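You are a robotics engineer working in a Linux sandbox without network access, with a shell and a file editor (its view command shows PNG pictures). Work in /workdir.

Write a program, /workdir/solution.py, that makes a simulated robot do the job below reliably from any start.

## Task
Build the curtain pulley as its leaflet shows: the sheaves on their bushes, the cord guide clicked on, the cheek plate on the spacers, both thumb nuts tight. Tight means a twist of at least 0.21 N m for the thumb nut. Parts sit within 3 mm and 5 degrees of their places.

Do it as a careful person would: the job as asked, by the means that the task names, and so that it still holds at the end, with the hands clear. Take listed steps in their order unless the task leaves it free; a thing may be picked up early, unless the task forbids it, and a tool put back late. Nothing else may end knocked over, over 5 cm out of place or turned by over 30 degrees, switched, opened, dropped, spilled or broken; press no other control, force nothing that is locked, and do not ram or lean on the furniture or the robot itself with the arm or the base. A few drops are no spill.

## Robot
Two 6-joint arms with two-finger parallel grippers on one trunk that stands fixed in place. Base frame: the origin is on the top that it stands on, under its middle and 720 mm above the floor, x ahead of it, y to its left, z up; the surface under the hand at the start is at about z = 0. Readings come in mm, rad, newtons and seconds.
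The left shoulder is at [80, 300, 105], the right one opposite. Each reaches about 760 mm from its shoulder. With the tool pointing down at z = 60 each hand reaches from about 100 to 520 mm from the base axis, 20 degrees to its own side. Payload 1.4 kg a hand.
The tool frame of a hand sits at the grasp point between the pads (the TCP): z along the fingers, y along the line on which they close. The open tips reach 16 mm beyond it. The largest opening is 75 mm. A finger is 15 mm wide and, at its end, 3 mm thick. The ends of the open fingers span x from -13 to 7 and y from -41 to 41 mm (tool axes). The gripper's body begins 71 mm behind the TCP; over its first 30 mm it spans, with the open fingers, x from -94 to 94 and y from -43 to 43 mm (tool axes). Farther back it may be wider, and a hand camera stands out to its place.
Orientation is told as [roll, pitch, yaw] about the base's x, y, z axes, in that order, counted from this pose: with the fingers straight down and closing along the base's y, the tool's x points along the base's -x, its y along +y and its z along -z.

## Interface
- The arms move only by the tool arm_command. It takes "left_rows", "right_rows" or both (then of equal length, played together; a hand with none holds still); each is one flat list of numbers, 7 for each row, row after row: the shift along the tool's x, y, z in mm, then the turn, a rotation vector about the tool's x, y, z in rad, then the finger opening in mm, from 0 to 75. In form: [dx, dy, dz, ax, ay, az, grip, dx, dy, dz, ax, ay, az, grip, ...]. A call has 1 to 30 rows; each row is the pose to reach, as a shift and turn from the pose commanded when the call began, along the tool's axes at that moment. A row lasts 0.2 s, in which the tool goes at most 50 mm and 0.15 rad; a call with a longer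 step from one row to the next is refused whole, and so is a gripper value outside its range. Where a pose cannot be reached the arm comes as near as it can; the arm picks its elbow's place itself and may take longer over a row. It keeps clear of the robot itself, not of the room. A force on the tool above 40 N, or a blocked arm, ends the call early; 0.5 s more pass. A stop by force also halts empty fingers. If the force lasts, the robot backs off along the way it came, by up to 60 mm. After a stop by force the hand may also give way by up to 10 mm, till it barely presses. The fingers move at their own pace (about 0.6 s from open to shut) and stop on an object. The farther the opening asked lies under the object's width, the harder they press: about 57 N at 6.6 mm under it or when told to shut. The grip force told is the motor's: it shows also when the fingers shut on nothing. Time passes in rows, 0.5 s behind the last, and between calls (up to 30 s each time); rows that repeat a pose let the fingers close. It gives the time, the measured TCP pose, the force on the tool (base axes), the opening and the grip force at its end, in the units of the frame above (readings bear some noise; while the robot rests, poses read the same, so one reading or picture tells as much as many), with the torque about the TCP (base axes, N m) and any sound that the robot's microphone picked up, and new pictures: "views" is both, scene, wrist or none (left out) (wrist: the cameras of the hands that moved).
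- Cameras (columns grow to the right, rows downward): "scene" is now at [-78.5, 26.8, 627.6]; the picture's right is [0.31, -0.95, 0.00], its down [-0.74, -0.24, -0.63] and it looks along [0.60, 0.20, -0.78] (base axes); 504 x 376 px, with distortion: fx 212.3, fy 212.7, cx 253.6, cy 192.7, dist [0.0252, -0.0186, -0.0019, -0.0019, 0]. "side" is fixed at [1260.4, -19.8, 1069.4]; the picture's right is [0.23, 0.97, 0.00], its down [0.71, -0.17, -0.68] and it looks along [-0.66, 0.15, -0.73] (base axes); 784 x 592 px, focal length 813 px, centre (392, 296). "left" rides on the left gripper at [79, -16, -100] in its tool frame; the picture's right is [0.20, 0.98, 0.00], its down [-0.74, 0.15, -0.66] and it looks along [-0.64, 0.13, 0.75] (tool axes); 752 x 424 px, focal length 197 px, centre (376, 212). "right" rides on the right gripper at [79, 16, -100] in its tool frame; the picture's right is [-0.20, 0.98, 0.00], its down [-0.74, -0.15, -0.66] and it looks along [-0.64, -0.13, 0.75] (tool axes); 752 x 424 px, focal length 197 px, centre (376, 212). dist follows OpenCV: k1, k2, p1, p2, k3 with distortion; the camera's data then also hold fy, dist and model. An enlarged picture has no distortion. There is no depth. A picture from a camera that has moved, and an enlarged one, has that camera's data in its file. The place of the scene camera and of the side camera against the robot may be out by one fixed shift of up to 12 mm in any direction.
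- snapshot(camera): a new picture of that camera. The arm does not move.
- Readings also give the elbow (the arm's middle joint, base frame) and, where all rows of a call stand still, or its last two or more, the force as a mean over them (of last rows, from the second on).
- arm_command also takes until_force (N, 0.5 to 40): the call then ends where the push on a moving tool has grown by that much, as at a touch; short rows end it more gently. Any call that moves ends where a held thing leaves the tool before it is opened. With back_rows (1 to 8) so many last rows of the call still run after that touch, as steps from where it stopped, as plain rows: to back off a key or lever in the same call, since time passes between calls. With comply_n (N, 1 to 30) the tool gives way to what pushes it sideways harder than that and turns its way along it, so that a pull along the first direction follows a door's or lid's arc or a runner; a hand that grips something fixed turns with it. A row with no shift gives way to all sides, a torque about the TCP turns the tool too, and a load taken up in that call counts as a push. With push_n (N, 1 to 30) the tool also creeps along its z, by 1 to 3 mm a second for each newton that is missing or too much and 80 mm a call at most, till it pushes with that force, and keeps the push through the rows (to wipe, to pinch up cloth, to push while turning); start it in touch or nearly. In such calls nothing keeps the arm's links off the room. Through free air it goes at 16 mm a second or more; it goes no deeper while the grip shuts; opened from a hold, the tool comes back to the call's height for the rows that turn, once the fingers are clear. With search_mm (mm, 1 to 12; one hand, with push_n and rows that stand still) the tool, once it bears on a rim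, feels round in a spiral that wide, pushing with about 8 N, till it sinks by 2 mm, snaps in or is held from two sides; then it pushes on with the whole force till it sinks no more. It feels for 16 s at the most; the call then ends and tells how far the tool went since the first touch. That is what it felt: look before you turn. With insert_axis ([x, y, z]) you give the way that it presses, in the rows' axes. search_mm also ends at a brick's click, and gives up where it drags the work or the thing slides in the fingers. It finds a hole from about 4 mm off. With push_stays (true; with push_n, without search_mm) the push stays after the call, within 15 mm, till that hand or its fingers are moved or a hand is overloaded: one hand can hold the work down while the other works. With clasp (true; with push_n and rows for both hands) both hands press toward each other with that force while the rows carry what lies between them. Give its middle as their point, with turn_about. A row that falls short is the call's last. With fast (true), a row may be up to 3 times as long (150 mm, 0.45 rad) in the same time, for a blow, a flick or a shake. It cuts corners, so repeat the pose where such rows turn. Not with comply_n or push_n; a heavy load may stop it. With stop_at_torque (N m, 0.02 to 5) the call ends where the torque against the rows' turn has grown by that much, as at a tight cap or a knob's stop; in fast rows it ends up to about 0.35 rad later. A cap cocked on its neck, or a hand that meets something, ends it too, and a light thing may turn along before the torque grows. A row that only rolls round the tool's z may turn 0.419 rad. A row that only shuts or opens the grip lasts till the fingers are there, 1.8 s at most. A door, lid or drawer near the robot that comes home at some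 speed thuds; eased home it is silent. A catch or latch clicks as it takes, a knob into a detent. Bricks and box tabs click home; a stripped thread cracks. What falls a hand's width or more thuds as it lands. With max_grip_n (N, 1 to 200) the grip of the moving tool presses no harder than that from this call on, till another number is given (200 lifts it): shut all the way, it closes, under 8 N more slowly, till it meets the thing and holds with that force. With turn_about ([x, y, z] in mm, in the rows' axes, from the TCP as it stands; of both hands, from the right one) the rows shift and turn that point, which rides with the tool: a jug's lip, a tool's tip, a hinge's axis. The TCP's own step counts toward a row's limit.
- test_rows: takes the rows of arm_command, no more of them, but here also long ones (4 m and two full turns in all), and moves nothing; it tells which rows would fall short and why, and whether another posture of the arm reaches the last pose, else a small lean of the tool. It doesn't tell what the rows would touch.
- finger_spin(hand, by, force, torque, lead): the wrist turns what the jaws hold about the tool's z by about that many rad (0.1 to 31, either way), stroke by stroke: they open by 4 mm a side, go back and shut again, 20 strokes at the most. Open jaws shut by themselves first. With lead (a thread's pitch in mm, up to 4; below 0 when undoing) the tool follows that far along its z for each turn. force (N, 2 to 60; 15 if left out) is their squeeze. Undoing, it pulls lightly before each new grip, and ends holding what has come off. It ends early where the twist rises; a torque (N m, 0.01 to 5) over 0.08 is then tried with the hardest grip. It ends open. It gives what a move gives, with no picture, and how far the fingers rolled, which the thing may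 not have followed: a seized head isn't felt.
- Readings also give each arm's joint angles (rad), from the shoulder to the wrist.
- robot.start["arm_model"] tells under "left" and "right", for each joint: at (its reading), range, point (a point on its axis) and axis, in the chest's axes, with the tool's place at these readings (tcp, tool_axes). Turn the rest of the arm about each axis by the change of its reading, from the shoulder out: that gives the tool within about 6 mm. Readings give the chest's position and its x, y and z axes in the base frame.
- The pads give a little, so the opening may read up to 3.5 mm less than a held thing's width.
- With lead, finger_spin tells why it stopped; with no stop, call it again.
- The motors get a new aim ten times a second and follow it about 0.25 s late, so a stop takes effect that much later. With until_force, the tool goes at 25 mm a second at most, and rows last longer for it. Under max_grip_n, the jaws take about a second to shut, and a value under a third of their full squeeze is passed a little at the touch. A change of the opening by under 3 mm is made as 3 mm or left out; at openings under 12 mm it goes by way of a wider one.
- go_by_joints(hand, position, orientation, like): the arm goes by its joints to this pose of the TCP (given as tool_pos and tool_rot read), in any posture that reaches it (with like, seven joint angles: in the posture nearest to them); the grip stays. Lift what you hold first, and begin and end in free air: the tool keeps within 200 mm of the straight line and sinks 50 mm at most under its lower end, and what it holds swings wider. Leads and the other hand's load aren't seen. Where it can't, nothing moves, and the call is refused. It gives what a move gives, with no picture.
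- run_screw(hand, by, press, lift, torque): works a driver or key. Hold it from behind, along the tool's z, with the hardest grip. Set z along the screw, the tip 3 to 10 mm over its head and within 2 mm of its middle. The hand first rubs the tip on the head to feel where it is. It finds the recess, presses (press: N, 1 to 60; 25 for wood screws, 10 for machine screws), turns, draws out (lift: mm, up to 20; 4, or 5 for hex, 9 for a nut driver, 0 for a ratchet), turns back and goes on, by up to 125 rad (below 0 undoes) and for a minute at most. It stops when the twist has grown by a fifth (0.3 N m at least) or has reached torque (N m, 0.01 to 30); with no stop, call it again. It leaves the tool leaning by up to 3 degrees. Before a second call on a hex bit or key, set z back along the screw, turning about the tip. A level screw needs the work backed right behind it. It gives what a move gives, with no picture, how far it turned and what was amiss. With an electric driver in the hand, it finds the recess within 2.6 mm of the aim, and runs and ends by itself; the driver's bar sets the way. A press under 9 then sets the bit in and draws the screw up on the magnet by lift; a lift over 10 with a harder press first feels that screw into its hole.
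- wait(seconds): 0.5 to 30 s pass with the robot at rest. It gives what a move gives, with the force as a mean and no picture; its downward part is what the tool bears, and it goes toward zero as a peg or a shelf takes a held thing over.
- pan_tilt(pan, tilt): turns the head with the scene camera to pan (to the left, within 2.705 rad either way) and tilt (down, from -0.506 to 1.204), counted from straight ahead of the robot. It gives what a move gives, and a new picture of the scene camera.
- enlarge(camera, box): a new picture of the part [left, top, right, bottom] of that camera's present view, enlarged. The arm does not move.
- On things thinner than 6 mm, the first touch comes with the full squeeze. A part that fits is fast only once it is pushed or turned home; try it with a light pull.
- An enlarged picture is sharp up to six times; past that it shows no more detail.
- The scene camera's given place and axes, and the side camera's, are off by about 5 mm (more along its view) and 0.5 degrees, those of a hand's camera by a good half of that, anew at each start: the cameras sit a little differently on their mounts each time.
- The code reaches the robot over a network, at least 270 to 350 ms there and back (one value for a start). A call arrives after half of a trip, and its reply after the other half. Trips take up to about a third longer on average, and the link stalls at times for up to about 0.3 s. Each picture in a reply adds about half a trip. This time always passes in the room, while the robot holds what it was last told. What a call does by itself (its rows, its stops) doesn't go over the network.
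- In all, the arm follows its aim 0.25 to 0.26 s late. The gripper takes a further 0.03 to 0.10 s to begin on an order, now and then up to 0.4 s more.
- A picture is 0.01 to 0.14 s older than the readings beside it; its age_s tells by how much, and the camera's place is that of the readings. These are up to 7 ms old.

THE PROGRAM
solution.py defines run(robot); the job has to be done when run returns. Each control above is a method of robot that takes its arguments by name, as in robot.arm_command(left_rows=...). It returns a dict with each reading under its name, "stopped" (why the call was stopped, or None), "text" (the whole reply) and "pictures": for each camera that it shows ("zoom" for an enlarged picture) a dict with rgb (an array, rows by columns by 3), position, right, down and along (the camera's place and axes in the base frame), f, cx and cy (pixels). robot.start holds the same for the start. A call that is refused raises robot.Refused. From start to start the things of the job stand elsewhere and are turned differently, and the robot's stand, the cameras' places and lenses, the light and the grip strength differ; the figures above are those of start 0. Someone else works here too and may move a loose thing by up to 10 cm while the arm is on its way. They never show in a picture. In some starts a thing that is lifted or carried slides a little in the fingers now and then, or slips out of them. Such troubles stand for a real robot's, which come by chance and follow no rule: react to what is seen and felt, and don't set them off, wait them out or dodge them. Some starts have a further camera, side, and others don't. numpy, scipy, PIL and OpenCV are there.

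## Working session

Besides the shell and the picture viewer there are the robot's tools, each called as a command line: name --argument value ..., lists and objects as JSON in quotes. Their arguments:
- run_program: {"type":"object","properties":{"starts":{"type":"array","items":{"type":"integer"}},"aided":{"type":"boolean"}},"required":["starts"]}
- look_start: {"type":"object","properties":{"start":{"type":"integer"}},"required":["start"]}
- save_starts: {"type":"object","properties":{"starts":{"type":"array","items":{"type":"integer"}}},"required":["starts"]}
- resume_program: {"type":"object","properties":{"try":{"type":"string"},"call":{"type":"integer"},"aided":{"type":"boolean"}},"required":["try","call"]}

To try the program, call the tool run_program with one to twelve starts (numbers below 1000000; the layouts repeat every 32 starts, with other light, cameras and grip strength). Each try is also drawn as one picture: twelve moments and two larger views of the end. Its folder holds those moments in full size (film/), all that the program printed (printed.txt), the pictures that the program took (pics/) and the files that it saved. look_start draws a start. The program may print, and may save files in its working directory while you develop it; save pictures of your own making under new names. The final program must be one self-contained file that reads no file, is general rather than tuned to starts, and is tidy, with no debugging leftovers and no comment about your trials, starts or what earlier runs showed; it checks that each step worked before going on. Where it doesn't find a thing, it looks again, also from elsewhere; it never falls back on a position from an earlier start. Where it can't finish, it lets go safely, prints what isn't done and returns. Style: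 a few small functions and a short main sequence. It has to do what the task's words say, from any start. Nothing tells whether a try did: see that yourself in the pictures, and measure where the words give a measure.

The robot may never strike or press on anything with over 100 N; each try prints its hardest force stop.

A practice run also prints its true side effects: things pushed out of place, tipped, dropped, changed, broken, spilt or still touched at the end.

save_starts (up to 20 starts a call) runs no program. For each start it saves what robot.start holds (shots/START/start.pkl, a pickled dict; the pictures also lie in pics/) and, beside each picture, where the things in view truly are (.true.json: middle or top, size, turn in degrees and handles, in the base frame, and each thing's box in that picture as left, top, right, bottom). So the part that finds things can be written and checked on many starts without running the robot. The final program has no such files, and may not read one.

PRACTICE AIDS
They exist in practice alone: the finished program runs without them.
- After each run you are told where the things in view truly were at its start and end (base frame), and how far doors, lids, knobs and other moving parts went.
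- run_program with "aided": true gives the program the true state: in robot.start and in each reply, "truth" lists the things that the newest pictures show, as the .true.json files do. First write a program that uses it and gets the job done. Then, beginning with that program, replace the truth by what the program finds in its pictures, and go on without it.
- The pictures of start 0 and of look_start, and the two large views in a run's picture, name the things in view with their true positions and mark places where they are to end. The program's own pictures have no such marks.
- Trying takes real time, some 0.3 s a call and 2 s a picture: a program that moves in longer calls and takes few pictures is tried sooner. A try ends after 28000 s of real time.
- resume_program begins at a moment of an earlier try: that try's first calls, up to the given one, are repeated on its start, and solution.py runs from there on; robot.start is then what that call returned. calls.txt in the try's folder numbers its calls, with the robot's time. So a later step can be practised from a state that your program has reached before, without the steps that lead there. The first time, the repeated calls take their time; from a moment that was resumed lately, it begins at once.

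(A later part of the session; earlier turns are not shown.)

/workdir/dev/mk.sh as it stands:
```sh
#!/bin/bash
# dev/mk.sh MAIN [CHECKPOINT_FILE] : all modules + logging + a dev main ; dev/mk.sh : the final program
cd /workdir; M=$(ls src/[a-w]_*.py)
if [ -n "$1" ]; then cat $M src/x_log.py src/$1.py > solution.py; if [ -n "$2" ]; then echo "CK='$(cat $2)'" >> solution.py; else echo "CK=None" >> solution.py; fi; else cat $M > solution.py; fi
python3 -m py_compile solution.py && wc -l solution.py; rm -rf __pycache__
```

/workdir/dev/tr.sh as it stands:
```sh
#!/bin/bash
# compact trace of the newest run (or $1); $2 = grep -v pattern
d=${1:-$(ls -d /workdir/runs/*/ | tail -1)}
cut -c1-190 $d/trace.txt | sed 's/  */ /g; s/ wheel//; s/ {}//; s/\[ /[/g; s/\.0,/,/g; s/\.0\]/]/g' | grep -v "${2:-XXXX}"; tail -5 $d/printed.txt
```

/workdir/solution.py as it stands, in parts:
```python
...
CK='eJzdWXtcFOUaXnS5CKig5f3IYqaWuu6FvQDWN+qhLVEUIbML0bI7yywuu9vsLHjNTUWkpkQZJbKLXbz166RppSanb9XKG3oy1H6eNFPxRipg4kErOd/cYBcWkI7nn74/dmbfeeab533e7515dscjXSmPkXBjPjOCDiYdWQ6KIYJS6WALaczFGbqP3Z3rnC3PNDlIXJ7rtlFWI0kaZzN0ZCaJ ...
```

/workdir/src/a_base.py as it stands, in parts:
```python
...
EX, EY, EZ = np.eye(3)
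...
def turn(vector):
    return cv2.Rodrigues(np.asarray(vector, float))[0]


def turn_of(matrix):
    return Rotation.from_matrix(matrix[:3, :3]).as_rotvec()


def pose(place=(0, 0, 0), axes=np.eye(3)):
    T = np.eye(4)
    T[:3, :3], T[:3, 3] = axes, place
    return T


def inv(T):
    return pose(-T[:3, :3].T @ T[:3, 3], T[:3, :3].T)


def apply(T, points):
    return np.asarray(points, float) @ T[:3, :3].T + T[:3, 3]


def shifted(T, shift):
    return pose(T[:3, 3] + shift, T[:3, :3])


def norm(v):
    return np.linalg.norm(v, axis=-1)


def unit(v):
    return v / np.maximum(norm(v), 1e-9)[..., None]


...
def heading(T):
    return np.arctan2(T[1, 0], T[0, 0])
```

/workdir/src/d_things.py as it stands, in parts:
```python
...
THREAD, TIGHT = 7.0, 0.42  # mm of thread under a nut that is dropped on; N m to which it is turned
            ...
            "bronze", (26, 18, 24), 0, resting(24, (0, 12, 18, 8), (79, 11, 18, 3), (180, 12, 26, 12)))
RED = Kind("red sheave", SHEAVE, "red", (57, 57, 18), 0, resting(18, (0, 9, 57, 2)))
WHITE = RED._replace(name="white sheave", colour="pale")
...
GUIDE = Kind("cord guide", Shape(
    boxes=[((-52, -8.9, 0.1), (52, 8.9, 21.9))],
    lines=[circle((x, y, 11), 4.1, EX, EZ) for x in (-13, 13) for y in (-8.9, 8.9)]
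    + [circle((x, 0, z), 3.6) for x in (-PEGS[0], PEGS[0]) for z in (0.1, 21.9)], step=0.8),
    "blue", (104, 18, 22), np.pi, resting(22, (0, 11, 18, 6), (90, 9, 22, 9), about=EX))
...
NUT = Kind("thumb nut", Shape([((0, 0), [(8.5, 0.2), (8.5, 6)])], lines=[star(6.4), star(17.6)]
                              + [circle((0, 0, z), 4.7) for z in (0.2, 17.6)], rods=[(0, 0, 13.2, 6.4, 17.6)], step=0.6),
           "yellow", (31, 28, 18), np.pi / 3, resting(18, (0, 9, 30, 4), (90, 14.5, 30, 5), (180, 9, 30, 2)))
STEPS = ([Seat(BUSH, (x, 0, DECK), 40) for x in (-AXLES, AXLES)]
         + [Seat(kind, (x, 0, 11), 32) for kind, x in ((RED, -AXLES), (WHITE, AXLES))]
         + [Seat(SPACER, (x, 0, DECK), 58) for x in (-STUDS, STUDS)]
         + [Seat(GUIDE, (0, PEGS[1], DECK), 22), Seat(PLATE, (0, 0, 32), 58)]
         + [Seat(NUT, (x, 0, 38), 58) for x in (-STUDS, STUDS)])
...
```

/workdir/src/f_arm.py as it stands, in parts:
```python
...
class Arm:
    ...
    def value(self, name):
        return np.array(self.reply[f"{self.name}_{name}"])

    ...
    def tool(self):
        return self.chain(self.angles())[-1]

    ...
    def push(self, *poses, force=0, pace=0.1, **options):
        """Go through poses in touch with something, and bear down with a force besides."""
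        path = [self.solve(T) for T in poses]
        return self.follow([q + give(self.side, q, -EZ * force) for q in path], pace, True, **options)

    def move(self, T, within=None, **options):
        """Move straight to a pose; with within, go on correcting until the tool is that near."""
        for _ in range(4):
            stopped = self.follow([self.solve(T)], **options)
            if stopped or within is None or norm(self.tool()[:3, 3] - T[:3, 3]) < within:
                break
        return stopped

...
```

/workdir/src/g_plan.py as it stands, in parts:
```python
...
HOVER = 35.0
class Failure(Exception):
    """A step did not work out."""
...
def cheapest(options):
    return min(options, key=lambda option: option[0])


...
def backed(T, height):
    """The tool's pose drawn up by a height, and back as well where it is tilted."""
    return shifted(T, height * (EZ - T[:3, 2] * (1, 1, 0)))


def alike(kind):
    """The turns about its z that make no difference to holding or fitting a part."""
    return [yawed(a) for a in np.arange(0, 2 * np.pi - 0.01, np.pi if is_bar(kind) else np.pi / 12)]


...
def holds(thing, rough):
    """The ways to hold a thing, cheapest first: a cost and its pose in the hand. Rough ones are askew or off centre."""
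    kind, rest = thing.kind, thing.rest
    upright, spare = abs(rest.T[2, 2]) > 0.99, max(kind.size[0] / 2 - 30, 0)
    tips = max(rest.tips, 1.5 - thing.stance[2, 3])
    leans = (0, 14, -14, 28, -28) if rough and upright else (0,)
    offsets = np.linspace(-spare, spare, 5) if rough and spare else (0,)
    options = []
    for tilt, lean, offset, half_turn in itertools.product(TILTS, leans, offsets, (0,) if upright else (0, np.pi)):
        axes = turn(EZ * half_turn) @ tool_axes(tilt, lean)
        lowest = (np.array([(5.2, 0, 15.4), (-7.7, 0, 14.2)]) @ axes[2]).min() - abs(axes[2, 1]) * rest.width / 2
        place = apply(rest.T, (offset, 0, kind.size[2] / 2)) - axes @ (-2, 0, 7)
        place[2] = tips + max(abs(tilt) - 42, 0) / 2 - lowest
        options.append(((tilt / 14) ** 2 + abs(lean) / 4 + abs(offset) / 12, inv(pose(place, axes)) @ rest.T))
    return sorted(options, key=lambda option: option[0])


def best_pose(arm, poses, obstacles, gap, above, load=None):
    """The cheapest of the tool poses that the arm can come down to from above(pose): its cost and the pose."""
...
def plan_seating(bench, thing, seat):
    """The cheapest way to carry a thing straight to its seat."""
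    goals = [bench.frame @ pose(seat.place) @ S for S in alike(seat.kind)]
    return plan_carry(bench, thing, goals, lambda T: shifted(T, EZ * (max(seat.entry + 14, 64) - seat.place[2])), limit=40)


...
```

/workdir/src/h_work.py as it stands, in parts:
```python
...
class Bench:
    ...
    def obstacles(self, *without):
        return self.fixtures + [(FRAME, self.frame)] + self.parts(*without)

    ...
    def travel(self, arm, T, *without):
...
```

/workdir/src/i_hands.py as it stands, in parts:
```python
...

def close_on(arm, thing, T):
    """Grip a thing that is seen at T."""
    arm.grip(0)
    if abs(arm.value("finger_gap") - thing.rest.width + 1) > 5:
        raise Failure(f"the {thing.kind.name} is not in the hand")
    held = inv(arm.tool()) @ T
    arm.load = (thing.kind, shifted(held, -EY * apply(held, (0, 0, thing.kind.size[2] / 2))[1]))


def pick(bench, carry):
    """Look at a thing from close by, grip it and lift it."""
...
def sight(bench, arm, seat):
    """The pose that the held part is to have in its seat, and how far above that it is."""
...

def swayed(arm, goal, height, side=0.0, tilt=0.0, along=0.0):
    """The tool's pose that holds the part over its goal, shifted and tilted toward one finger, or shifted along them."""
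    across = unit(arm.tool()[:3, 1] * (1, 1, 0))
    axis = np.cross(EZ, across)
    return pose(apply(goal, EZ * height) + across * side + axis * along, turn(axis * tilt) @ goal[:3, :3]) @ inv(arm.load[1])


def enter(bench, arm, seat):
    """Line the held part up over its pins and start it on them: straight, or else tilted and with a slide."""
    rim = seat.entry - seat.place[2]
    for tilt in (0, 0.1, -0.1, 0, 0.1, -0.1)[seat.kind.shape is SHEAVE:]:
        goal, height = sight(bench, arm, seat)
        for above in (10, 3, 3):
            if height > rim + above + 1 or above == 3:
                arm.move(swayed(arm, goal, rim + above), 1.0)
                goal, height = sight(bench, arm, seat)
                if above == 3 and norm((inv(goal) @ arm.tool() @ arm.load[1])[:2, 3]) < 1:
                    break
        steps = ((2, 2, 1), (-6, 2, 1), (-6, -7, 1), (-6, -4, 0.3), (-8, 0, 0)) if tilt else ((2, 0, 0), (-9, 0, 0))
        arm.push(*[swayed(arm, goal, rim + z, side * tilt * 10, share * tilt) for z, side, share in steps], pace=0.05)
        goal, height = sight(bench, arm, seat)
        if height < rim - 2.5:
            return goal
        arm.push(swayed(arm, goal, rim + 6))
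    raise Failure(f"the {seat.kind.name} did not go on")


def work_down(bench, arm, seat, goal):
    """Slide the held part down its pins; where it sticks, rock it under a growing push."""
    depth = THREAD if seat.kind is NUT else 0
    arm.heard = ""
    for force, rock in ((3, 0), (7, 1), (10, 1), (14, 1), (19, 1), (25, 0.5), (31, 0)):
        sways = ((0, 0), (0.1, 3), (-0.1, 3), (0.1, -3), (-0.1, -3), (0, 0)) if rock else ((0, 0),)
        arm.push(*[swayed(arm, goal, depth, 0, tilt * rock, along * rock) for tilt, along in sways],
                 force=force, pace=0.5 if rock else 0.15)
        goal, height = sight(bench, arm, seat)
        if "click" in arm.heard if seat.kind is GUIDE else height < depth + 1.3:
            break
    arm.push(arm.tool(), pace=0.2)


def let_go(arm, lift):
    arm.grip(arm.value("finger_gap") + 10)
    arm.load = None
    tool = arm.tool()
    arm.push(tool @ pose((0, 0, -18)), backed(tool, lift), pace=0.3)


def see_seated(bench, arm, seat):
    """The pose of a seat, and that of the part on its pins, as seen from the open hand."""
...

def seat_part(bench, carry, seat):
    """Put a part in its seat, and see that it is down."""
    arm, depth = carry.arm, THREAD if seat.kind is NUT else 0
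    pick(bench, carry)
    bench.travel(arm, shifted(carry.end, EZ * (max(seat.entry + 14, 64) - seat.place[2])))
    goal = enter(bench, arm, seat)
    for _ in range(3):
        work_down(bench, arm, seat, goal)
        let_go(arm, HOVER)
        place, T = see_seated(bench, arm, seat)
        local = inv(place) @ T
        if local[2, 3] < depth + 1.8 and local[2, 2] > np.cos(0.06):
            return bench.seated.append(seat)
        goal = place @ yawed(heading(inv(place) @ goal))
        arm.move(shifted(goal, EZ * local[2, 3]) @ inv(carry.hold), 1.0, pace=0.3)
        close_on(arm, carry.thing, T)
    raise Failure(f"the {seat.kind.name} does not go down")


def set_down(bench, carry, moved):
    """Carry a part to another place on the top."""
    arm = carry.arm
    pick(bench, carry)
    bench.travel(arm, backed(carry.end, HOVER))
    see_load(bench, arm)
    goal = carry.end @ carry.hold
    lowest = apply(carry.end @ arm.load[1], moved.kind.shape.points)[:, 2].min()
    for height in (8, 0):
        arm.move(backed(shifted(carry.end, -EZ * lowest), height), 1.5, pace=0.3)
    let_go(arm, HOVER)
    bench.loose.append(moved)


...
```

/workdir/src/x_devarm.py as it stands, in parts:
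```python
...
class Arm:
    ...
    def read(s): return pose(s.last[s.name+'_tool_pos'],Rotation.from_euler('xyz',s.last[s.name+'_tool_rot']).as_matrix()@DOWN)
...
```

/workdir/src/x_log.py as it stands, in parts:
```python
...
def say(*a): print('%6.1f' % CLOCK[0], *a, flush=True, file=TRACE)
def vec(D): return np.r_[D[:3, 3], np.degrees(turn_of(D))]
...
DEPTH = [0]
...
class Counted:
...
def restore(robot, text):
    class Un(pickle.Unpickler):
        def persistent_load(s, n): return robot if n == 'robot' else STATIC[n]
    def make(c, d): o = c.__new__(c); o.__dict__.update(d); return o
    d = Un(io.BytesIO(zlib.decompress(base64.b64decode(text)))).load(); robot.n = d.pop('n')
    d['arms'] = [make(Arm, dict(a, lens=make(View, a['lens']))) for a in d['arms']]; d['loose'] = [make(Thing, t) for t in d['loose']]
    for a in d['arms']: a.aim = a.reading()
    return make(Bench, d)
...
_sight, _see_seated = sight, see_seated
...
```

```bash
cd /workdir && sed -i 's/resting(18, (0, 9, 57, 2))/resting(18, (0, 9, 57, 0.5))/' src/d_things.py && sed -i 's/tips = max(rest.tips, 1.5 - thing.stance\[2, 3\])/tips = max(rest.tips, 0.5 - thing.stance[2, 3])/' src/g_plan.py && cat > src/x_t4.py <<'EOF'
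def run(robot):
    robot=Counted(robot); bench=restore(robot,CK)
    for seat,order in zip(STEPS[2:4],ORDERS):
        carry=cheapest(plan_seating(bench,t,seat) for t in bench.loose if t.kind is seat.kind); arm=carry.arm
        pick(bench,carry); bench.travel(arm,shifted(carry.end,EZ*45))
        def seen():
            DEPTH[0]+=1; G,h=_sight(bench,arm,seat); DEPTH[0]-=1; D=inv(G)@arm.tool()@arm.load[1]; E=np.degrees(turn_of(inv(H0)@arm.load[1]))
            return G,h,'%.1f(%.1f %.1f|%.0f %.0f|in %.0f|%.0fN)'%(h,D[0,3],D[1,3],*np.degrees(turn_of(D))[:2],E[1],arm.value('contact_force')[2])
        def truth():
            t=robot.snapshot(camera=arm.name)['truth']; c=apply(bench.frame,seat.place); return [(x['name'][:3],x['centre'][2],x['yaw'],x['tilt']) for x in t if ('bush' in x['name'] or 'sheave' in x['name']) and norm(x['centre'][:2]-c[:2])<20]
        G=enter(bench,arm,seat); H0=arm.load[1]; G,h,s=seen(); G0=G; say('TRIAL in',s,truth(),'hold',vec(H0))
        for how,F in order:
            u=unit(arm.tool()[:3,1]*(1,1,0)); ax=np.cross(EZ,u); P=pose(G[:3,3],G0[:3,:3])
            def at(side=0,tilt=0,tw=0,al=0): return pose(apply(P,EZ*(h-3))+u*side+ax*al,turn(ax*tilt)@turn(EZ*tw)@P[:3,:3])@inv(H0)
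            if how=='twist': path=[at(tw=t) for t in (0,.3,-.3,.3,-.3,0)]
            if how=='rock': path=[at(0,t) for t in (0,.12,-.12,.12,-.12,0)]
            if how=='rocks': path=[at(s,t) for s,t in ((0,0),(0,.12),(-7,.12),(-7,0),(0,-.12),(7,-.12),(7,0),(0,.12),(-7,.12),(-7,0),(0,-.12),(7,-.12),(7,0),(0,0))]
            if how=='both': path=[at(0,t,w) for t,w in ((0,0),(.12,.15),(-.12,.3),(.12,0),(-.12,-.3),(.12,-.15),(0,0))]
            arm.push(*path,force=F,pace=.5); G,h,s=seen(); say('TRIAL',how,F,s,truth())
            if h<.8 or abs(np.degrees(turn_of(inv(H0)@arm.load[1]))[1])>10: break
        arm.push(arm.tool()); let_go(arm,35); say('TRIAL end',truth()); bench.seated.append(seat)
ORDERS=[[('twist',8),('twist',12),('twist',12),('rocks',8),('rocks',12),('both',12),('both',16),('both',16),('rocks',16),('twist',20),('both',20)],
[('rocks',6),('rocks',10),('rock',10),('rocks',14),('both',14),('twist',14),('both',18),('both',18),('twist',22)]]
EOF
dev/mk.sh x_t4 runs/028_start1/ck_117_redsheave.txt
```

```text
1272 solution.py
```

resume_program --try "028_start1" --call 117 --aided true

```text
start 1: the program ran to its end; ended at 375 s after 107 calls; force stops 0; side effects: none; picture: runs/030_start1/film.png
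truly, at the start (base frame, mm): bronze bush middle [400.0, -181.0, 12.0], turned -150.0 degrees; red sheave wheel middle [491.0, -238.0, 9.0], turned -179.0 degrees; spacer sleeve middle [252.0, 368.0, 12.0], turned 77.0 degrees; bronze bush middle [208.0, -73.0, 12.0], turned -90.0 degrees; white sheave wheel middle [329.0, 215.0, 9.0], turned -19.0 degrees; spacer sleeve middle [256.0, 43.0, 12.0], turned 79.0 degrees; cheek plate middle [473.0, 244.0, 19.0], turned -71.0 degrees; thumb nut middle [311.0, 296.0, 9.0], turned 111.0 degrees; thumb nut middle [496.0, -115.0, 9.0], turned 20.0 degrees; cord guide middle [246.0, -288.0, 9.0], turned 141.0 degrees; batten rest middle [473.0, 244.0, 8.0], turned -71.0 degrees; pulley frame middle [359.0, -30.0, 29.0], turned -90.0 degrees; curtain pulley leaflet middle [640.0, 9.0, 133.0], turned -90.0 degrees
truly, at the end (base frame, mm): bronze bush middle [356.0, -69.0, 20.0], turned -123.0 degrees; red sheave wheel middle [359.0, 12.0, 20.0], turned -141.0 degrees; spacer sleeve middle [252.0, 368.0, 12.0], turned 77.0 degrees; bronze bush middle [359.0, 12.0, 20.0], turned -76.0 degrees; white sheave wheel middle [357.0, -69.0, 20.0], turned -45.0 degrees; spacer sleeve middle [256.0, 43.0, 12.0], turned 79.0 degrees; cheek plate middle [473.0, 244.0, 19.0], turned -71.0 degrees; thumb nut middle [311.0, 296.0, 9.0], turned 111.0 degrees; thumb nut middle [496.0, -115.0, 9.0], turned 20.0 degrees; cord guide middle [246.0, -288.0, 9.0], turned 141.0 degrees; pulley frame middle [357.0, -28.0, 29.0], turned -92.0 degrees; curtain pulley leaflet middle [640.0, 9.0, 133.0], turned -90.0 degrees; batten rest middle [473.0, 244.0, 8.0], turned -71.0 degrees
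```

```bash
cd /workdir && d=$(ls -d runs/*/ | tail -1); grep "TRIAL\|STOP\|sight" $d/trace.txt | sed 's/\.0,/,/g; s/  */ /g'; tail -5 $d/printed.txt
```

```text
 205.5 sight [ 0.2 1. 50.5] tilt [-0.6 -0.3 -0. ]
 208.0 sight [-0.6 0.2 31.3] tilt [-0. 0.1 0. ]
 213.4 sight [ 0.1 -0.6 23.5] tilt [ 0. 0.1 -0. ]
 224.4 sight [-0.2 -0.4 17.2] tilt [-0.2 -0.1 -0. ]
 224.4 TRIAL in 17.2(-0.2 -0.4|-0 -0|in 0|3N) [('red', 37, -135, 0), ('bro', 20, -60, 0)] hold [ 0.28 -0.06 15.78 0.02 -169.94 -0.19]
 236.8 TRIAL twist 8 14.0(-0.2 -0.5|1 0|in 0|7N) [('red', 34, -136, 1), ('bro', 20, -64, 0)]
 247.8 TRIAL twist 12 11.1(0.3 -0.1|1 -0|in 0|11N) [('red', 31, -136, 1), ('bro', 20, -64, 0)]
 258.8 TRIAL twist 12 9.1(1.1 0.3|1 -0|in 0|11N) [('red', 29, -136, 1), ('bro', 20, -65, 0)]
 265.9 TRIAL rocks 8 6.0(0.6 1.0|1 -0|in 0|6N) [('red', 26, -135, 1), ('bro', 20, -65, 0)]
 272.9 TRIAL rocks 12 0.8(0.1 0.6|1 0|in 0|12N) [('red', 21, -135, 1), ('bro', 20, -65, 0)]
 281.3 TRIAL both 12 0.7(0.8 -0.5|3 -2|in -2|11N) [('red', 21, -145, 3), ('bro', 20, -80, 2)]
 290.5 TRIAL end [('red', 20, -141, 2), ('bro', 20, -76, 0)]
 319.3 sight [ 4. 0.9 48.4] tilt [ 0.5 -0. 0. ]
 322.6 sight [ 0.4 -1. 30.9] tilt [-0.2 0.1 0. ]
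 325.9 sight [-0.2 -0.4 23.2] tilt [-0.2 -0. -0. ]
 336.6 sight [ 0.3 -0.1 18.4] tilt [-0.5 -0.4 -0. ]
 336.6 TRIAL in 18.4(0.3 -0.1|-1 -0|in -0|1N) [('bro', 20, -123, 0), ('whi', 38, -45, 1)] hold [ 1.05 0.21 17.06 0.19 -160.13 0.54]
 344.9 TRIAL rocks 6 13.5(-2.3 0.8|-0 0|in -0|2N) [('bro', 20, -123, 0), ('whi', 32, -45, 0)]
 351.9 TRIAL rocks 10 6.4(0.6 0.2|0 0|in 0|8N) [('bro', 20, -123, 1), ('whi', 26, -45, 0)]
 358.3 TRIAL rock 10 2.7(0.9 0.2|0 -1|in 0|7N) [('bro', 20, -122, 0), ('whi', 23, -45, 1)]
 365.7 TRIAL rocks 14 0.1(1.0 0.5|-0 -1|in 0|12N) [('bro', 20, -123, 0), ('whi', 20, -45, 1)]
 374.4 TRIAL end [('bro', 20, -123, 0), ('whi', 20, -45, 0)]
```

```bash
cd /workdir
python3 - <<'EOF'
s=open('/workdir/src/i_hands.py').read()
a=s.index('def swayed'); b=s.index('def enter')
s=s[:a]+'''def swayed(arm, goal, height, side=0.0, tilt=0.0):
    """The tool's pose that holds the part at a height over its goal, shifted and tilted toward one finger."""
    across = unit(arm.tool()[:3, 1] * (1, 1, 0))
    return pose(apply(goal, EZ * height) + across * side, turn(np.cross(EZ, across) * tilt) @ goal[:3, :3]) @ inv(arm.load[1])


'''+s[b:]
a=s.index('def work_down'); b=s.index('def let_go')
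s=s[:a]+'''def work_down(bench, arm, seat, goal):
    """Slide the held part down its pins; where it sticks, rock it under a growing push."""
    depth, hold, arm.heard = THREAD if seat.kind is NUT else 0, arm.load[1], ""
    rocking = [(0, 0)] + [(0, 1), (-1, 1), (-1, 0), (0, -1), (1, -1), (1, 0)] * 2 + [(0, 0)]
    for force in (0, 2, 6, 0, 9, 11, 0, 13, 16, 0, 20, 25, 30):
        if force:
            share = min((height - depth) / 5, 1) * (0.5 if seat.kind is NUT else 1)
            arm.push(*[swayed(arm, goal, height - 3, 6 * share * side, 0.11 * share * tilt) for side, tilt in rocking],
                     force=force, pace=0.5)
        else:
            arm.push(arm.tool(), swayed(arm, goal, depth - 3), pace=0.12, until_force=6)
        goal, height = sight(bench, arm, seat)
        done = "click" in arm.heard if seat.kind is GUIDE else height < depth + 1.0
        if done or norm(turn_of(inv(hold) @ arm.load[1])[:2]) > 0.1:
            break
    arm.push(arm.tool(), pace=0.2)


'''+s[b:]
a=s.index('def seat_part'); b=s.index('def set_down')
s=s[:a]+'''def regrip(bench, arm, seat, hold, place, T):
    """Take a part that is stuck on its pins again, from another side if there is room."""
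    level, was = shifted(place, EZ * (T[2, 3] - place[2, 3])), arm.tool()[:3, 1]
    poses = sorted([level @ S @ inv(hold) for S in alike(seat.kind)], key=lambda U: abs(U[:3, 1] @ was))
    for some in (poses[:len(poses) // 2], poses):
        _, target = best_pose(arm, some, bench.obstacles(), arm.gap, lambda U: backed(U, HOVER))
        if target is not None:
            bench.travel(arm, backed(target, HOVER))
            place, T = see_seated(bench, arm, seat)
            target = pose(T[:3, 3], (target @ hold)[:3, :3]) @ inv(hold)
            for height, within in ((22, 1.5), (0, 1.0)):
                arm.move(backed(target, height), within, pace=0.4)
            return close_on(arm, seat.kind, seat.kind.rests[0], pose(T[:3, 3], T[:3, :3] @ turn(EZ * heading(inv(T) @ target @ hold))))
    raise Failure(f"there is no room to take the {seat.kind.name} again")


def seat_part(bench, carry, seat):
    """Put a part in its seat, and see that it is down."""
    arm, depth = carry.arm, THREAD if seat.kind is NUT else 0
    pick(bench, carry)
    bench.travel(arm, shifted(carry.end, EZ * (max(seat.entry + 14, 64) - seat.place[2])))
    goal = enter(bench, arm, seat)
    for _ in range(4):
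        work_down(bench, arm, seat, goal)
        let_go(arm, HOVER)
        place, T = see_seated(bench, arm, seat)
        local = inv(place) @ T
        if local[2, 3] < depth + 1.8 and local[2, 2] > np.cos(0.07):
            return bench.seated.append(seat)
        regrip(bench, arm, seat, carry.hold, place, T)
        goal, _ = sight(bench, arm, seat)
    raise Failure(f"the {seat.kind.name} does not go down")


'''+s[b:]
s=s.replace('''def close_on(arm, thing, T):
    """Grip a thing that is seen at T."""''','''def close_on(arm, kind, rest, T):
    """Grip a part that is seen at T."""''')
s=s.replace('''thing.rest.width + 1) > 5:
        raise Failure(f"the {thing.kind.name} is not in the hand")''','''rest.width + 1) > 5:
        raise Failure(f"the {kind.name} is not in the hand")''')
s=s.replace("arm.load = (thing.kind, shifted(held, -EY * apply(held, (0, 0, thing.kind.size[2] / 2))[1]))","arm.load = (kind, shifted(held, -EY * apply(held, (0, 0, kind.size[2] / 2))[1]))")
s=s.replace("close_on(arm, thing, T)","close_on(arm, kind, thing.rest, T)")
open('/workdir/src/i_hands.py','w').write(s)
EOF
cat > dev/ts.sh <<'EOF'
#!/bin/bash
# very compact trace: one line per part
/workdir/dev/tr.sh "$1" " fit \| move \| grip \| push \|let_go\|pick" | sed 's/^ *[0-9.]* //; s/ tilt \[\([^ ]*\) \([^ ]*\)[^]]*\]/|\1,\2/; s/sight //; s/CHECKPOINT/\nCK/; s/(.*)//; s/ yaw.*tilt/ t/; s/STOPPED.*push on.*/STOP/; s/\.\([] |,]\)/\1/g' | tr '\n' ' ' | sed 's/ CK/\nCK/g; s/  */ /g; s/\([0-9]\.[0-9]\)[0-9]*/\1/g'; echo
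EOF
chmod +x dev/ts.sh; dev/mk.sh x_main1
```

```text
1288 solution.py
```

run_program --starts '[1]' --aided true

```text
start 1: the program ran to its end; ended at 2271 s after 1399 calls; force stops 0; side effects: none; picture: runs/031_start1/film.png
truly, at the start (base frame, mm): bronze bush middle [400.0, -181.0, 12.0], turned -150.0 degrees; red sheave wheel middle [491.0, -238.0, 9.0], turned -179.0 degrees; spacer sleeve middle [252.0, 368.0, 12.0], turned 77.0 degrees; bronze bush middle [208.0, -73.0, 12.0], turned -90.0 degrees; white sheave wheel middle [329.0, 215.0, 9.0], turned -19.0 degrees; spacer sleeve middle [256.0, 43.0, 12.0], turned 79.0 degrees; cheek plate middle [473.0, 244.0, 19.0], turned -71.0 degrees; thumb nut middle [311.0, 296.0, 9.0], turned 111.0 degrees; thumb nut middle [496.0, -115.0, 9.0], turned 20.0 degrees; cord guide middle [246.0, -288.0, 9.0], turned 141.0 degrees; batten rest middle [473.0, 244.0, 8.0], turned -71.0 degrees; pulley frame middle [359.0, -30.0, 29.0], turned -90.0 degrees; curtain pulley leaflet middle [640.0, 9.0, 133.0], turned -90.0 degrees
truly, at the end (base frame, mm): bronze bush middle [359.0, -71.0, 20.0], turned -120.0 degrees; red sheave wheel middle [358.0, 12.0, 21.0], turned -135.0 degrees; spacer sleeve middle [358.0, 62.0, 20.0], turned -4.0 degrees; bronze bush middle [358.0, 11.0, 20.0], turned -60.0 degrees; white sheave wheel middle [359.0, -71.0, 20.0], turned -45.0 degrees; spacer sleeve middle [359.0, -121.0, 20.0], turned 99.0 degrees; cheek plate middle [358.0, -29.0, 35.0], turned -90.0 degrees; thumb nut middle [358.0, 63.0, 47.0], turned 21.0 degrees; thumb nut middle [359.0, -121.0, 47.0], turned -20.0 degrees; cord guide middle [305.0, -29.0, 19.0], turned -90.0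 degrees; pulley frame middle [357.0, -29.0, 29.0], turned -90.0 degrees; curtain pulley leaflet middle [640.0, 9.0, 133.0], turned -90.0 degrees; batten rest middle [473.0, 244.0, 8.0], turned -71.0 degrees
```

```bash
cd /workdir; dev/ts.sh
```

```text
tune right [-0.6 0.3 -1.1 -5.8 -0.9 7.7 -16.5 -4 -0.8 -0.4 -0.1 -0.1 0.1 0.4 -0.0 -0.2 0.3 -0 ] [0.4 1.7 -3.7 -0.0 -0.1 -0.1] tune left [0.5 1.6 -0.5 -1.6 2.3 0.6 -3.6 2.0 -0.4 1.1 -2.1 0.0 0.2 0.1 0.7 -0.0 0.2 -0.0] [-2.6 -3.1 -4.6 -0.1 0.0 -0.0] 
CK 34 bush plan bush 1.1 left enter left [2.1 -1.4 60.3]|-0.5,-1.4 [0.4 -0.1 40.5]|-0.1,0.1 [-0.1 -0.1 35.1]|-0.1,0.1 [0.6 -0.1 25.7]|-0,-0.3 work_down left [0.2 0.5 -0.3]|0.2,-0.5 seated [-0.1 0.4 -0.6]|-0.4,-0.4 TRUTH bronze bush [400, -181, 12] t 0 [0, 24] TRUTH bronze bush [360, 11, 20] t 0 [8, 32] 
CK 66 bush plan bush 1.2 right enter right [2.3 -3.2 60 ]|-0.4,-0.5 [-0.9 1.2 40.4]|0.2,0.2 [-0.7 -0.3 33.9]|-0.2,-0. [0.2 -0.1 24.4]|-0.2,-0.6 work_down right [0.5 -0.1 -0.9]|-0.1,-0.3 seated [0.1 0.1 -0.4]|0.3,-0.5 TRUTH bronze bush [360, -71, 20] t 0 [8, 32] TRUTH bronze bush [360, 11, 20] t 0 [8, 32] 
CK 107 red sheave plan red sheave 3.9 right enter right [0.1 -0.2 58.4]|-0.4,-0.4 [-0.8 0.1 30.9]|-0.1,0.3 [-0.2 0.2 23.7]|0,0. [2 -1.2 20.7]|-0.4,-0.8 [0 -1.3 26.8]|-0.5,-0.1 [0.6 0.3 24.2]|0.3,-0.3 [0.6 2.5 20.8]|1.2,-0.7 [0.4 1.3 27.3]|0.8,-0.5 [0.1 -0.2 24.3]|0.3,0.2 [1 -0.1 15.8]|0.3,-0.1 work_down right STOPPED stopped in row 4 : the force on the tool changed by as muc [0.1 -0.1 15.9]|0.3,0.2 [1 0.2 14.4]|-0.4,-0.2 [1 0.2 10.9]|0,-0.1 STOPPED stopped in row 7 : the force on the tool changed by as muc [0.2 0 11.5]|0,-0. [0.2 0.3 6.6]|0.5,0.5 [0.5 0.1 2.1]|0.1,0.5 [0.1 -0.3 2.1]|-0.1,0.5 [0.1 -0.2 0.6]|0.7,0.3 seated [0.2 0 0.6]|-0.3,1. TRUTH red sheave [360, 11, 21] t 1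 [11, 30] 
CK 182 white sheave plan white sheave 5.3 left enter left [-0.5 -1.3 56 ]|0.4,0. [0.5 -0.6 30 ]|0.3,0. [0.6 0.8 24 ]|-0.2,0. [2.3 1.5 20.7]|-0.5,-0.9 [0.1 1.9 27.4]|-0.5,-0.2 [-1.2 0.2 21.5]|0.1,0.2 [0.1 -0.1 23.9]|0.1,0.2 [1.1 -1.2 20.6]|0.5,-0.5 [-1.2 -0.8 24.8]|0.4,0.2 [-0.1 0.7 24 ]|-0.1,0.1 [0.9 1.3 20.6]|0,-0.4 [-0.4 1.4 27.5]|0.1,0. [0.3 -0.5 24.8]|-0.1,-0.1 [2.1 -3 20.7]|-0.4,-0.9 [0.1 -2.3 24.8]|-0.2,0.2 [-0.5 1.1 22.2]|-0.1,0.3 [0.7 1.5 24.5]|0,0. [0.4 0.4 17.8]|0.4,-0.5 work_down left STOPPED stopped in row 5 : the force on the tool changed by as much [0.3 0.6 16.7]|0.3,-0.8 [1.2 0.5 16.5]|-0.7,-0. [1.1 0.1 11.9]|-0.2,0.2 STOPPED stopped in row 8 : the force on the tool changed by as much [0.4 -0.3 11.8]|-0.3,0.4 [0.7 -0.3 6 ]|0,-0. [0.8 0.1 0.3]|0.4,0.1 seated [0.7 0.3 0.4]|0.4,-0.2 TRUTH white sheave [360, -72, 20] t 1 [11, 30] 
CK 289 spacer plan spacer 1.6 left enter left [-0.2 0.4 65.9]|0,-0.2 [-0.8 0.3 59.9]|0,0.2 [0.6 -0.3 52.1]|0,0.1 [0.3 -0.1 42.6]|0.2,0. work_down left STOPPED stopped in row 6 : the force on the tool changed by as much [-0.8 -0.7 30.8]|0.2,0.2 [-0.3 -0.7 21.5]|-0.9,0.3 [-0.8 -0.7 3.7]|-0.8,0.9 [0.1 -0.2 0.4]|0.1,-0.1 seated [0.2 -0.1 0.3]|0.2,0.1 TRUTH spacer sleeve [360, 61, 20] t 0 [8, 32] TRUTH spacer sleeve [256, 43, 12] t 0 [0, 24] 
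CK 333 spacer plan spacer 1.8 right enter right [2.1 0.7 67.8]|-0.3,-0.1 [-0.1 0.2 60.7]|-0.1,0.1 [-0.4 0.3 53.4]|0.2,-0.2 [0.1 -0.3 41.3]|0.1,-0.3 work_down right STOPPED stopped in row 6 : the force on the tool changed by as muc [-0.8 0.5 30.7]|0.3,-0. [-0.3 0.6 21.9]|-0.2,-0.2 [-0.8 0.7 5 ]|0.9,-0.6 [0 -0.3 0.2]|0.4,-0.2 seated [0.1 0.3 0.2]|-0.2,0.2 TRUTH spacer sleeve [360, 61, 20] t 0 [8, 32] TRUTH spacer sleeve [360, -122, 20] t 0 [8, 32] 
CK 375 cord guide stage 3.3 right set_down cord guide TRUTH cord guide [376, -418, 11] t 0 [0, 22] 
CK 397 cord guide plan cord guide 2.4 right enter right [-0.9 -1.3 59.7]|-0.2,-0.1 [1.6 -0.4 26 ]|-0.1,-0.1 [-0.5 0.8 16.7]|0.1,0.3 [0.6 -0 6.3]|0,0.2 work_down right STOPPED stopped in row 3 : the force on the tool changed by as muc [0.3 0.2 1.4]|0,0.2 [1 0.1 0.7]|0.3,-0.3 [1.1 0.1 0.5]|0.3,-0.5 [0.9 0.2 0.8]|0.3,-0.4 [1 0.2 0.3]|0.4,-0.5 TEXT heard: snap [0.8 -0.1 -0.7]|0.6,-0.4 STOPPED stopped in row 7 : the force on the tool changed by as muc [0.6 0 -0.5]|0.8,-0.4 [0.7 0 -0.5]|0.8,-0.4 [0.6 0.1 -0.5]|0.9,-0.4 STOPPED stopped in row 10 : the force on the tool changed by as mu [0.6 0.1 -0.5]|1.1,-0.3 [0.6 0 -0.5]|0.7,-0.3 [0.5 0.1 -0.4]|0.8,-0.3 [0.6 0.1 -0.4]|0.8,-0.3 seated [-0.2 -0.3 -0.2]|0.1,1.1 TRUTH cord guide [307, -30, 19] t 0 [8, 30] 
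CK 470 cheek plate plan cheek plate 1.5 left enter left [0.1 -0 43.4]|0.3,0.2 [0.7 0.8 36.3]|0,-0.3 [-0.5 1.1 29.5]|0.2,-0.1 [-0.9 0.7 29.6]|0.1,-0. [0.3 0.4 19.8]|-0.2,-0. work_down left [0.2 0.2 -0.5]|-0.2,-0.1 seated [0.3 0.3 -0.7]|-0.2,0.1 TRUTH cheek plate [360, -30, 35] t 0 [32, 38] 
CK 516 thumb nut plan thumb nut 3.6 left enter left [-0 -0.7 35.4]|0.4,-0.1 [0.6 -0.8 30.3]|-0.4,-0.2 [0.2 0.9 23.6]|0.4,-0.2 [1.1 -0.5 21.2]|-0.1,-0.3 [0.7 -0 25.9]|-0,-0. [0.5 0.1 23.5]|0,-0.1 [-0.7 0.9 9.6]|-0.6,0.5 work_down left [-0.9 0.7 8.4]|-0.1,0.4 [-0.9 0.6 8.4]|-0.1,0.2 [-1 0.7 8.4]|-0,0.2 [-0.9 0.7 8.4]|-0,0.2 [-1 0.7 8.4]|-0,0.2 [-0.9 0.7 8.4]|-0.2,0.2 [-0.9 0.7 8.4]|-0.1,0.2 [-1 0.7 8.4]|-0.1,0.2 [-1 0.7 8.4]|0,0.2 [-1 0.7 8.4]|-0.2,0.3 [-1 0.6 8.2]|-0.1,0.2 [-1.2 -1.2 8 ]|0,-0.3 seated [-0.7 -0.8 8.5]|0.1,0.2 TRUTH thumb nut [360, 62, 54] t 0 [45, 63] TRUTH thumb nut [496, -115, 9] t 0 [0, 18] 
CK 594 loose tighten seated [0.9 -0.3 8.8]|-0.3,0. twist left STOPPED stopped in row 9 : the torque grew by the amount asked; the twist -> 0.0 cpu 0 seated [0.6 -0.3 7.6]|-0.3,0.2 twist left STOPPED stopped in row 6 : the torque grew by the amount asked; the twist -> 0.0 cpu 0 seated [0.6 -0.3 7 ]|-0.2,0.5 twist left twist -> 0.0 cpu 0 seated [0.4 -0.3 6.1]|0,0.5 twist left STOPPED stopped in row 1 : the torque grew by the amount asked; the twist -> 0.0 cpu 0 seated [0 -0.1 5.2]|1,0. twist left STOPPED stopped in row 12 : the torque grew by the amount asked; th twist -> 0.0 cpu 0 seated [0.5 -0.2 5 ]|-0.2,-0.2 twist left twist -> 0.0 cpu 0 seated [0.5 -0.2 4.3]|-0.1,-0.1 twist left twist -> 0.0 cpu 0 seated [0.4 -0.3 3.8]|0.3,0.1 twist left twist -> 0.0 cpu 0 seated [0.4 -0.3 3 ]|0.3,0.5 twist left twist -> 0.0 cpu 0 seated [0.4 -0.3 2.4]|0.3,0.2 twist left STOPPED stopped in row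 17 : the torque grew by the amount asked; th twist -> -0.0 cpu 0 seated [0.7 -0.4 2.1]|0.3,0.2 twist left twist -> 0.0 cpu 0 seated [0.4 -0.3 1.3]|0.7,0.2 twist left twist -> 0.0 cpu 0 seated [0.4 -0.3 0.6]|0.5,0.2 twist left twist -> 0.0 cpu 0 seated [0.5 -0.2 0.5]|0.2,0.3 twist left STOPPED stopped in row 13 : the held thing left the tool; the comma twist -> 0.0 cpu 0 seated [0.4 -0.2 0.6]|0.4,0. twist left STOPPED stopped in row 16 : the held thing left the tool; the comma twist -> -0.0 cpu 0 seated [0.3 -0.2 0.4]|0.5,0.4 twist left STOPPED stopped in row 3 : the torque grew by the amount asked; the twist -> 0.5 cpu 0 seated [0.6 -0.3 1.1]|-0.3,-0.6 tighten -> cpu 11 
CK 958 thumb nut plan thumb nut 4.3 right enter right [0.4 -0.8 40.1]|0.2,-1. [1 0.8 29.3]|0,-0.7 [-0.7 0.6 22.8]|-0.3,-0.2 [-0.6 0.5 11.6]|-0.2,0.2 work_down right [-1 0.1 8.3]|0.1,0.3 [-0.9 0.1 8.3]|0.2,0.3 [-1.1 0.2 8.4]|0.2,0.3 [-0.9 0.1 8.3]|0.1,0.3 [-0.9 0.1 8.2]|0.1,0.3 [-0.9 0.1 8.2]|0.2,0.3 [-0.9 0.1 8.2]|0.1,0.3 [-0.9 0.1 8.2]|0.2,0.2 [-0.9 0.1 8.2]|0.2,0.2 [-0.9 0.1 8.2]|0.2,0.3 [-1.1 0.2 8.3]|0.2,0.2 [-1.1 0.9 8.6]|0.1,0.4 [-1.2 0.3 8.3]|0.2,0.2 seated [0.5 -1.4 9.3]|0,0.6 seated [-0.5 -0.9 8.5]|0.7,0.4 [-0.4 0.9 8.3]|0.8,-0.1 work_down right [-0.5 0.8 8.3]|0.5,0. [-0.5 0.8 8.3]|0.4,-0. [-0.5 0.8 8.2]|0.4,0.1 [-0.5 0.8 8.3]|0.5,-0. [-0.5 0.8 8.3]|0.5,0.1 [-0.6 0.9 8.3]|0.6,-0.1 [-0.6 1 8.4]|0.6,-0.1 [-0.6 0.9 8.3]|0.7,-0.1 [-0.6 0.9 8.3]|0.6,-0.2 [-0.6 0.8 8.3]|0.5,-0.2 [-0.6 1 8.4]|0.6,0. [-0.5 1.1 8.5]|0.6,0.1 [-0.5 1.1 8.5]|0.6,0.2 seated [-0.4 -0.8 8.3]|0.3,0.3 TRUTH thumb nut [358, 63, 47] t 0 [38, 56] TRUTH thumb nut [360, -121, 54] t 0 [45, 63] 
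CK 1090 loose tighten seated [0.9 0.1 9 ]|-0.4,-0.1 twist right STOPPED stopped in row 9 : the torque grew by the amount asked; th twist -> -0.0 cpu 0 seated [0.5 0.1 7.5]|-0.1,-0.3 twist right STOPPED stopped in row 20 : the torque grew by the amount asked; t twist -> 0.0 cpu 0 seated [0.7 0 7.1]|-0.2,-0.1 twist right twist -> 0.0 cpu 0 seated [0.6 0 6.4]|-0.2,-0. twist right STOPPED stopped in row 20 : the torque grew by the amount asked; t twist -> -0.0 cpu 0 seated [0.5 0.1 5.6]|0.1,-0.6 twist right STOPPED stopped in row 16 : the torque grew by the amount asked; t twist -> 0.0 cpu 0 seated [0.7 0.2 5.3]|-0.3,-0.8 twist right STOPPED stopped in row 16 : the torque grew by the amount asked; t twist -> 0.0 cpu 0 seated [0.7 0.2 4.5]|-0.2,-0.8 twist right STOPPED stopped in row 11 : the torque grew by the amount asked; t twist -> 0.0 cpu 0 seated [1 0.2 4.2]|-0.5,-0.5 twist right twist -> 0.0 cpu 0 seated [1 0.2 3.6]|-0.5,-0.3 twist right twist -> 0.0 cpu 0 seated [0.6 0.1 2.6]|-0.1,-0.4 twist right twist -> 0.0 cpu 0 seated [0.6 0 2.1]|-0.2,-0.3 twist right twist -> 0.0 cpu 0 seated [1 0.1 1.7]|-0.4,-0.3 twist right twist -> 0.0 cpu 0 seated [0.7 0.1 0.8]|-0.1,-0. twist right twist -> 0.0 cpu 0 seated [0.7 0.1 0.8]|-0.1,-0.5 twist right twist -> 0.0 cpu 0 seated [0.8 0.1 0.9]|-0.4,-0.4 twist right twist -> 0.0 cpu 0 seated [0.7 -0.1 0.9]|-0.4,-0.2 twist right twist -> 0.0 cpu 0 seated [0.7 0.1 0.8]|-0.3,-0.5 twist right twist -> 0.0 cpu 0 seated [0.9 0.2 1 ]|-0.5,-0.4 twist right twist -> 0.0 cpu 0 seated [0.9 0.2 1 ]|-0.5,-0.4 twist right twist -> 0.0 cpu 0 seated [0.8 0.2 1 ]|-0.3,-0.5 twist right STOPPED stopped in row 3 : the torque grew by the amount asked; th twist -> 0.6 cpu 0 seated [0.7 0.1 1.1]|-0.1,-0.4 tighten -> cpu 14 
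CK 1399 end 
```

```bash
cd /workdir
ls -la --time-style=full-iso runs/031_start1/{solution.py,film.png,calls.txt} src/i_hands.py | awk '{print $7,$9}'; ls runs/031_start1/ck*; dev/tr.sh "" " fit \| move " | awk '/CHECKPOINT 1090/{f=1} f' | grep -A3 "grip" | grep -v "^--" | tail -42 | sed 's/push \[[^]]*\] //' | cut -c1-140
```

```text
00:00:00.000000000 runs/031_start1/calls.txt
00:00:00.000000000 runs/031_start1/film.png
20:03:57.604585480 runs/031_start1/solution.py
20:03:47.094258353 src/i_hands.py
runs/031_start1/ck_034_bush.txt
runs/031_start1/ck_066_bush.txt
runs/031_start1/ck_107_redsheave.txt
runs/031_start1/ck_1090_loose.txt
runs/031_start1/ck_1399_end.txt
runs/031_start1/ck_182_whitesheave.txt
runs/031_start1/ck_289_spacer.txt
runs/031_start1/ck_333_spacer.txt
runs/031_start1/ck_375_cordguide.txt
runs/031_start1/ck_397_cordguide.txt
runs/031_start1/ck_470_cheekplate.txt
runs/031_start1/ck_516_thumbnut.txt
runs/031_start1/ck_594_loose.txt
runs/031_start1/ck_958_thumbnut.txt
2073.6 off [0.9 -0.6 -0.2] [-0.6 -0.4 0.6] F 3 [1.4 0. 3.2] T [-0.07 -0.25 0.04]
2073.6 twist -> 0.0 cpu 0
2087.1 grip 29.2 53.5
2087.1 twist right 
2093.2 off [1.1 -1.6 -0.7] [-0.5 -0. 0.5] F 3 [2.2 0.6 4. ] T [-0.07 -0.1 0.07]
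2093.2 twist -> 0.0 cpu 0
2105.8 grip 29.5 53.1
2105.8 twist right 
2111.8 off [-0.1 0.6 -1. ] [-0.5 -0.1 0.3] F 3 [1.1 -0.4 2.5] T [-0.08 0.35 0.05]
2111.8 twist -> 0.0 cpu 0
2124.4 grip 29.2 52.9
2124.4 twist right 
2130.2 off [1.5 -2.9 -1.2] [-0.9 -1.3 5.2] F 3 [1.7 -1.3 3.6] T [-0.22 -0.04 0.83]
2130.2 twist -> 0.0 cpu 0
2143.9 grip 29.8 52.8
2143.9 twist right 
2149.8 off [2.5 -3.6 -1.4] [-1.2 -1.5 5.3] F 3 [2. 0.5 3.6] T [-0.18 -0.05 0.77]
2149.8 twist -> 0.0 cpu 0
2163.4 grip 29.8 53.3
2163.4 twist right 
2169.2 off [2.6 -4.4 -1.1] [-1.2 -1.2 4.6] F 3 [0.8 -0.7 2.6] T [-0.17 -0.08 0.71]
2169.2 twist -> 0.0 cpu 0
2183.7 grip 29.5 52.7
2183.7 twist right 
2189.6 off [1.9 -2.5 -1.1] [-0.9 -1.1 4.4] F 3 [2.9 0. 3.2] T [-0.17 0.07 0.63]
2189.6 twist -> 0.0 cpu 0
2203.4 grip 29.5 52.6
2203.4 twist right 
2209.7 off [1.9 -3.5 -2. ] [-1.1 -0.9 3.7] F 3 [0.5 -1.8 1.7] T [0.04 0.01 0.52]
2209.7 twist -> 0.0 cpu 0
2223.0 grip 29.5 53.2
2223.0 twist right 
2228.8 off [1.5 -3.1 -1.7] [-1. -1.2 3.2] F 3 [2. 1.3 2.7] T [-0.32 0.1 0.3 ]
2228.8 twist -> 0.0 cpu 0
2241.8 grip 29.2 52.9
2241.8 twist right 
2247.6 off [1.7 -2.6 -0.2] [-1.2 -0.9 2.7] F 3 [2.6 -0.3 3.8] T [-0.05 0.04 0.39]
2247.6 twist -> 0.0 cpu 0
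2260.8 grip 29.0 52.8
2260.8 twist right 
2262.1 STOPPED stopped in row 3 (right hand): the torque grew by the amount asked; th
2262.1 off [1.6 -4.7 1. ] [0.7 -0.1 178.1] F 3 [1. 0.5 0.6] T [0.04 -0.29 -0.01]
```

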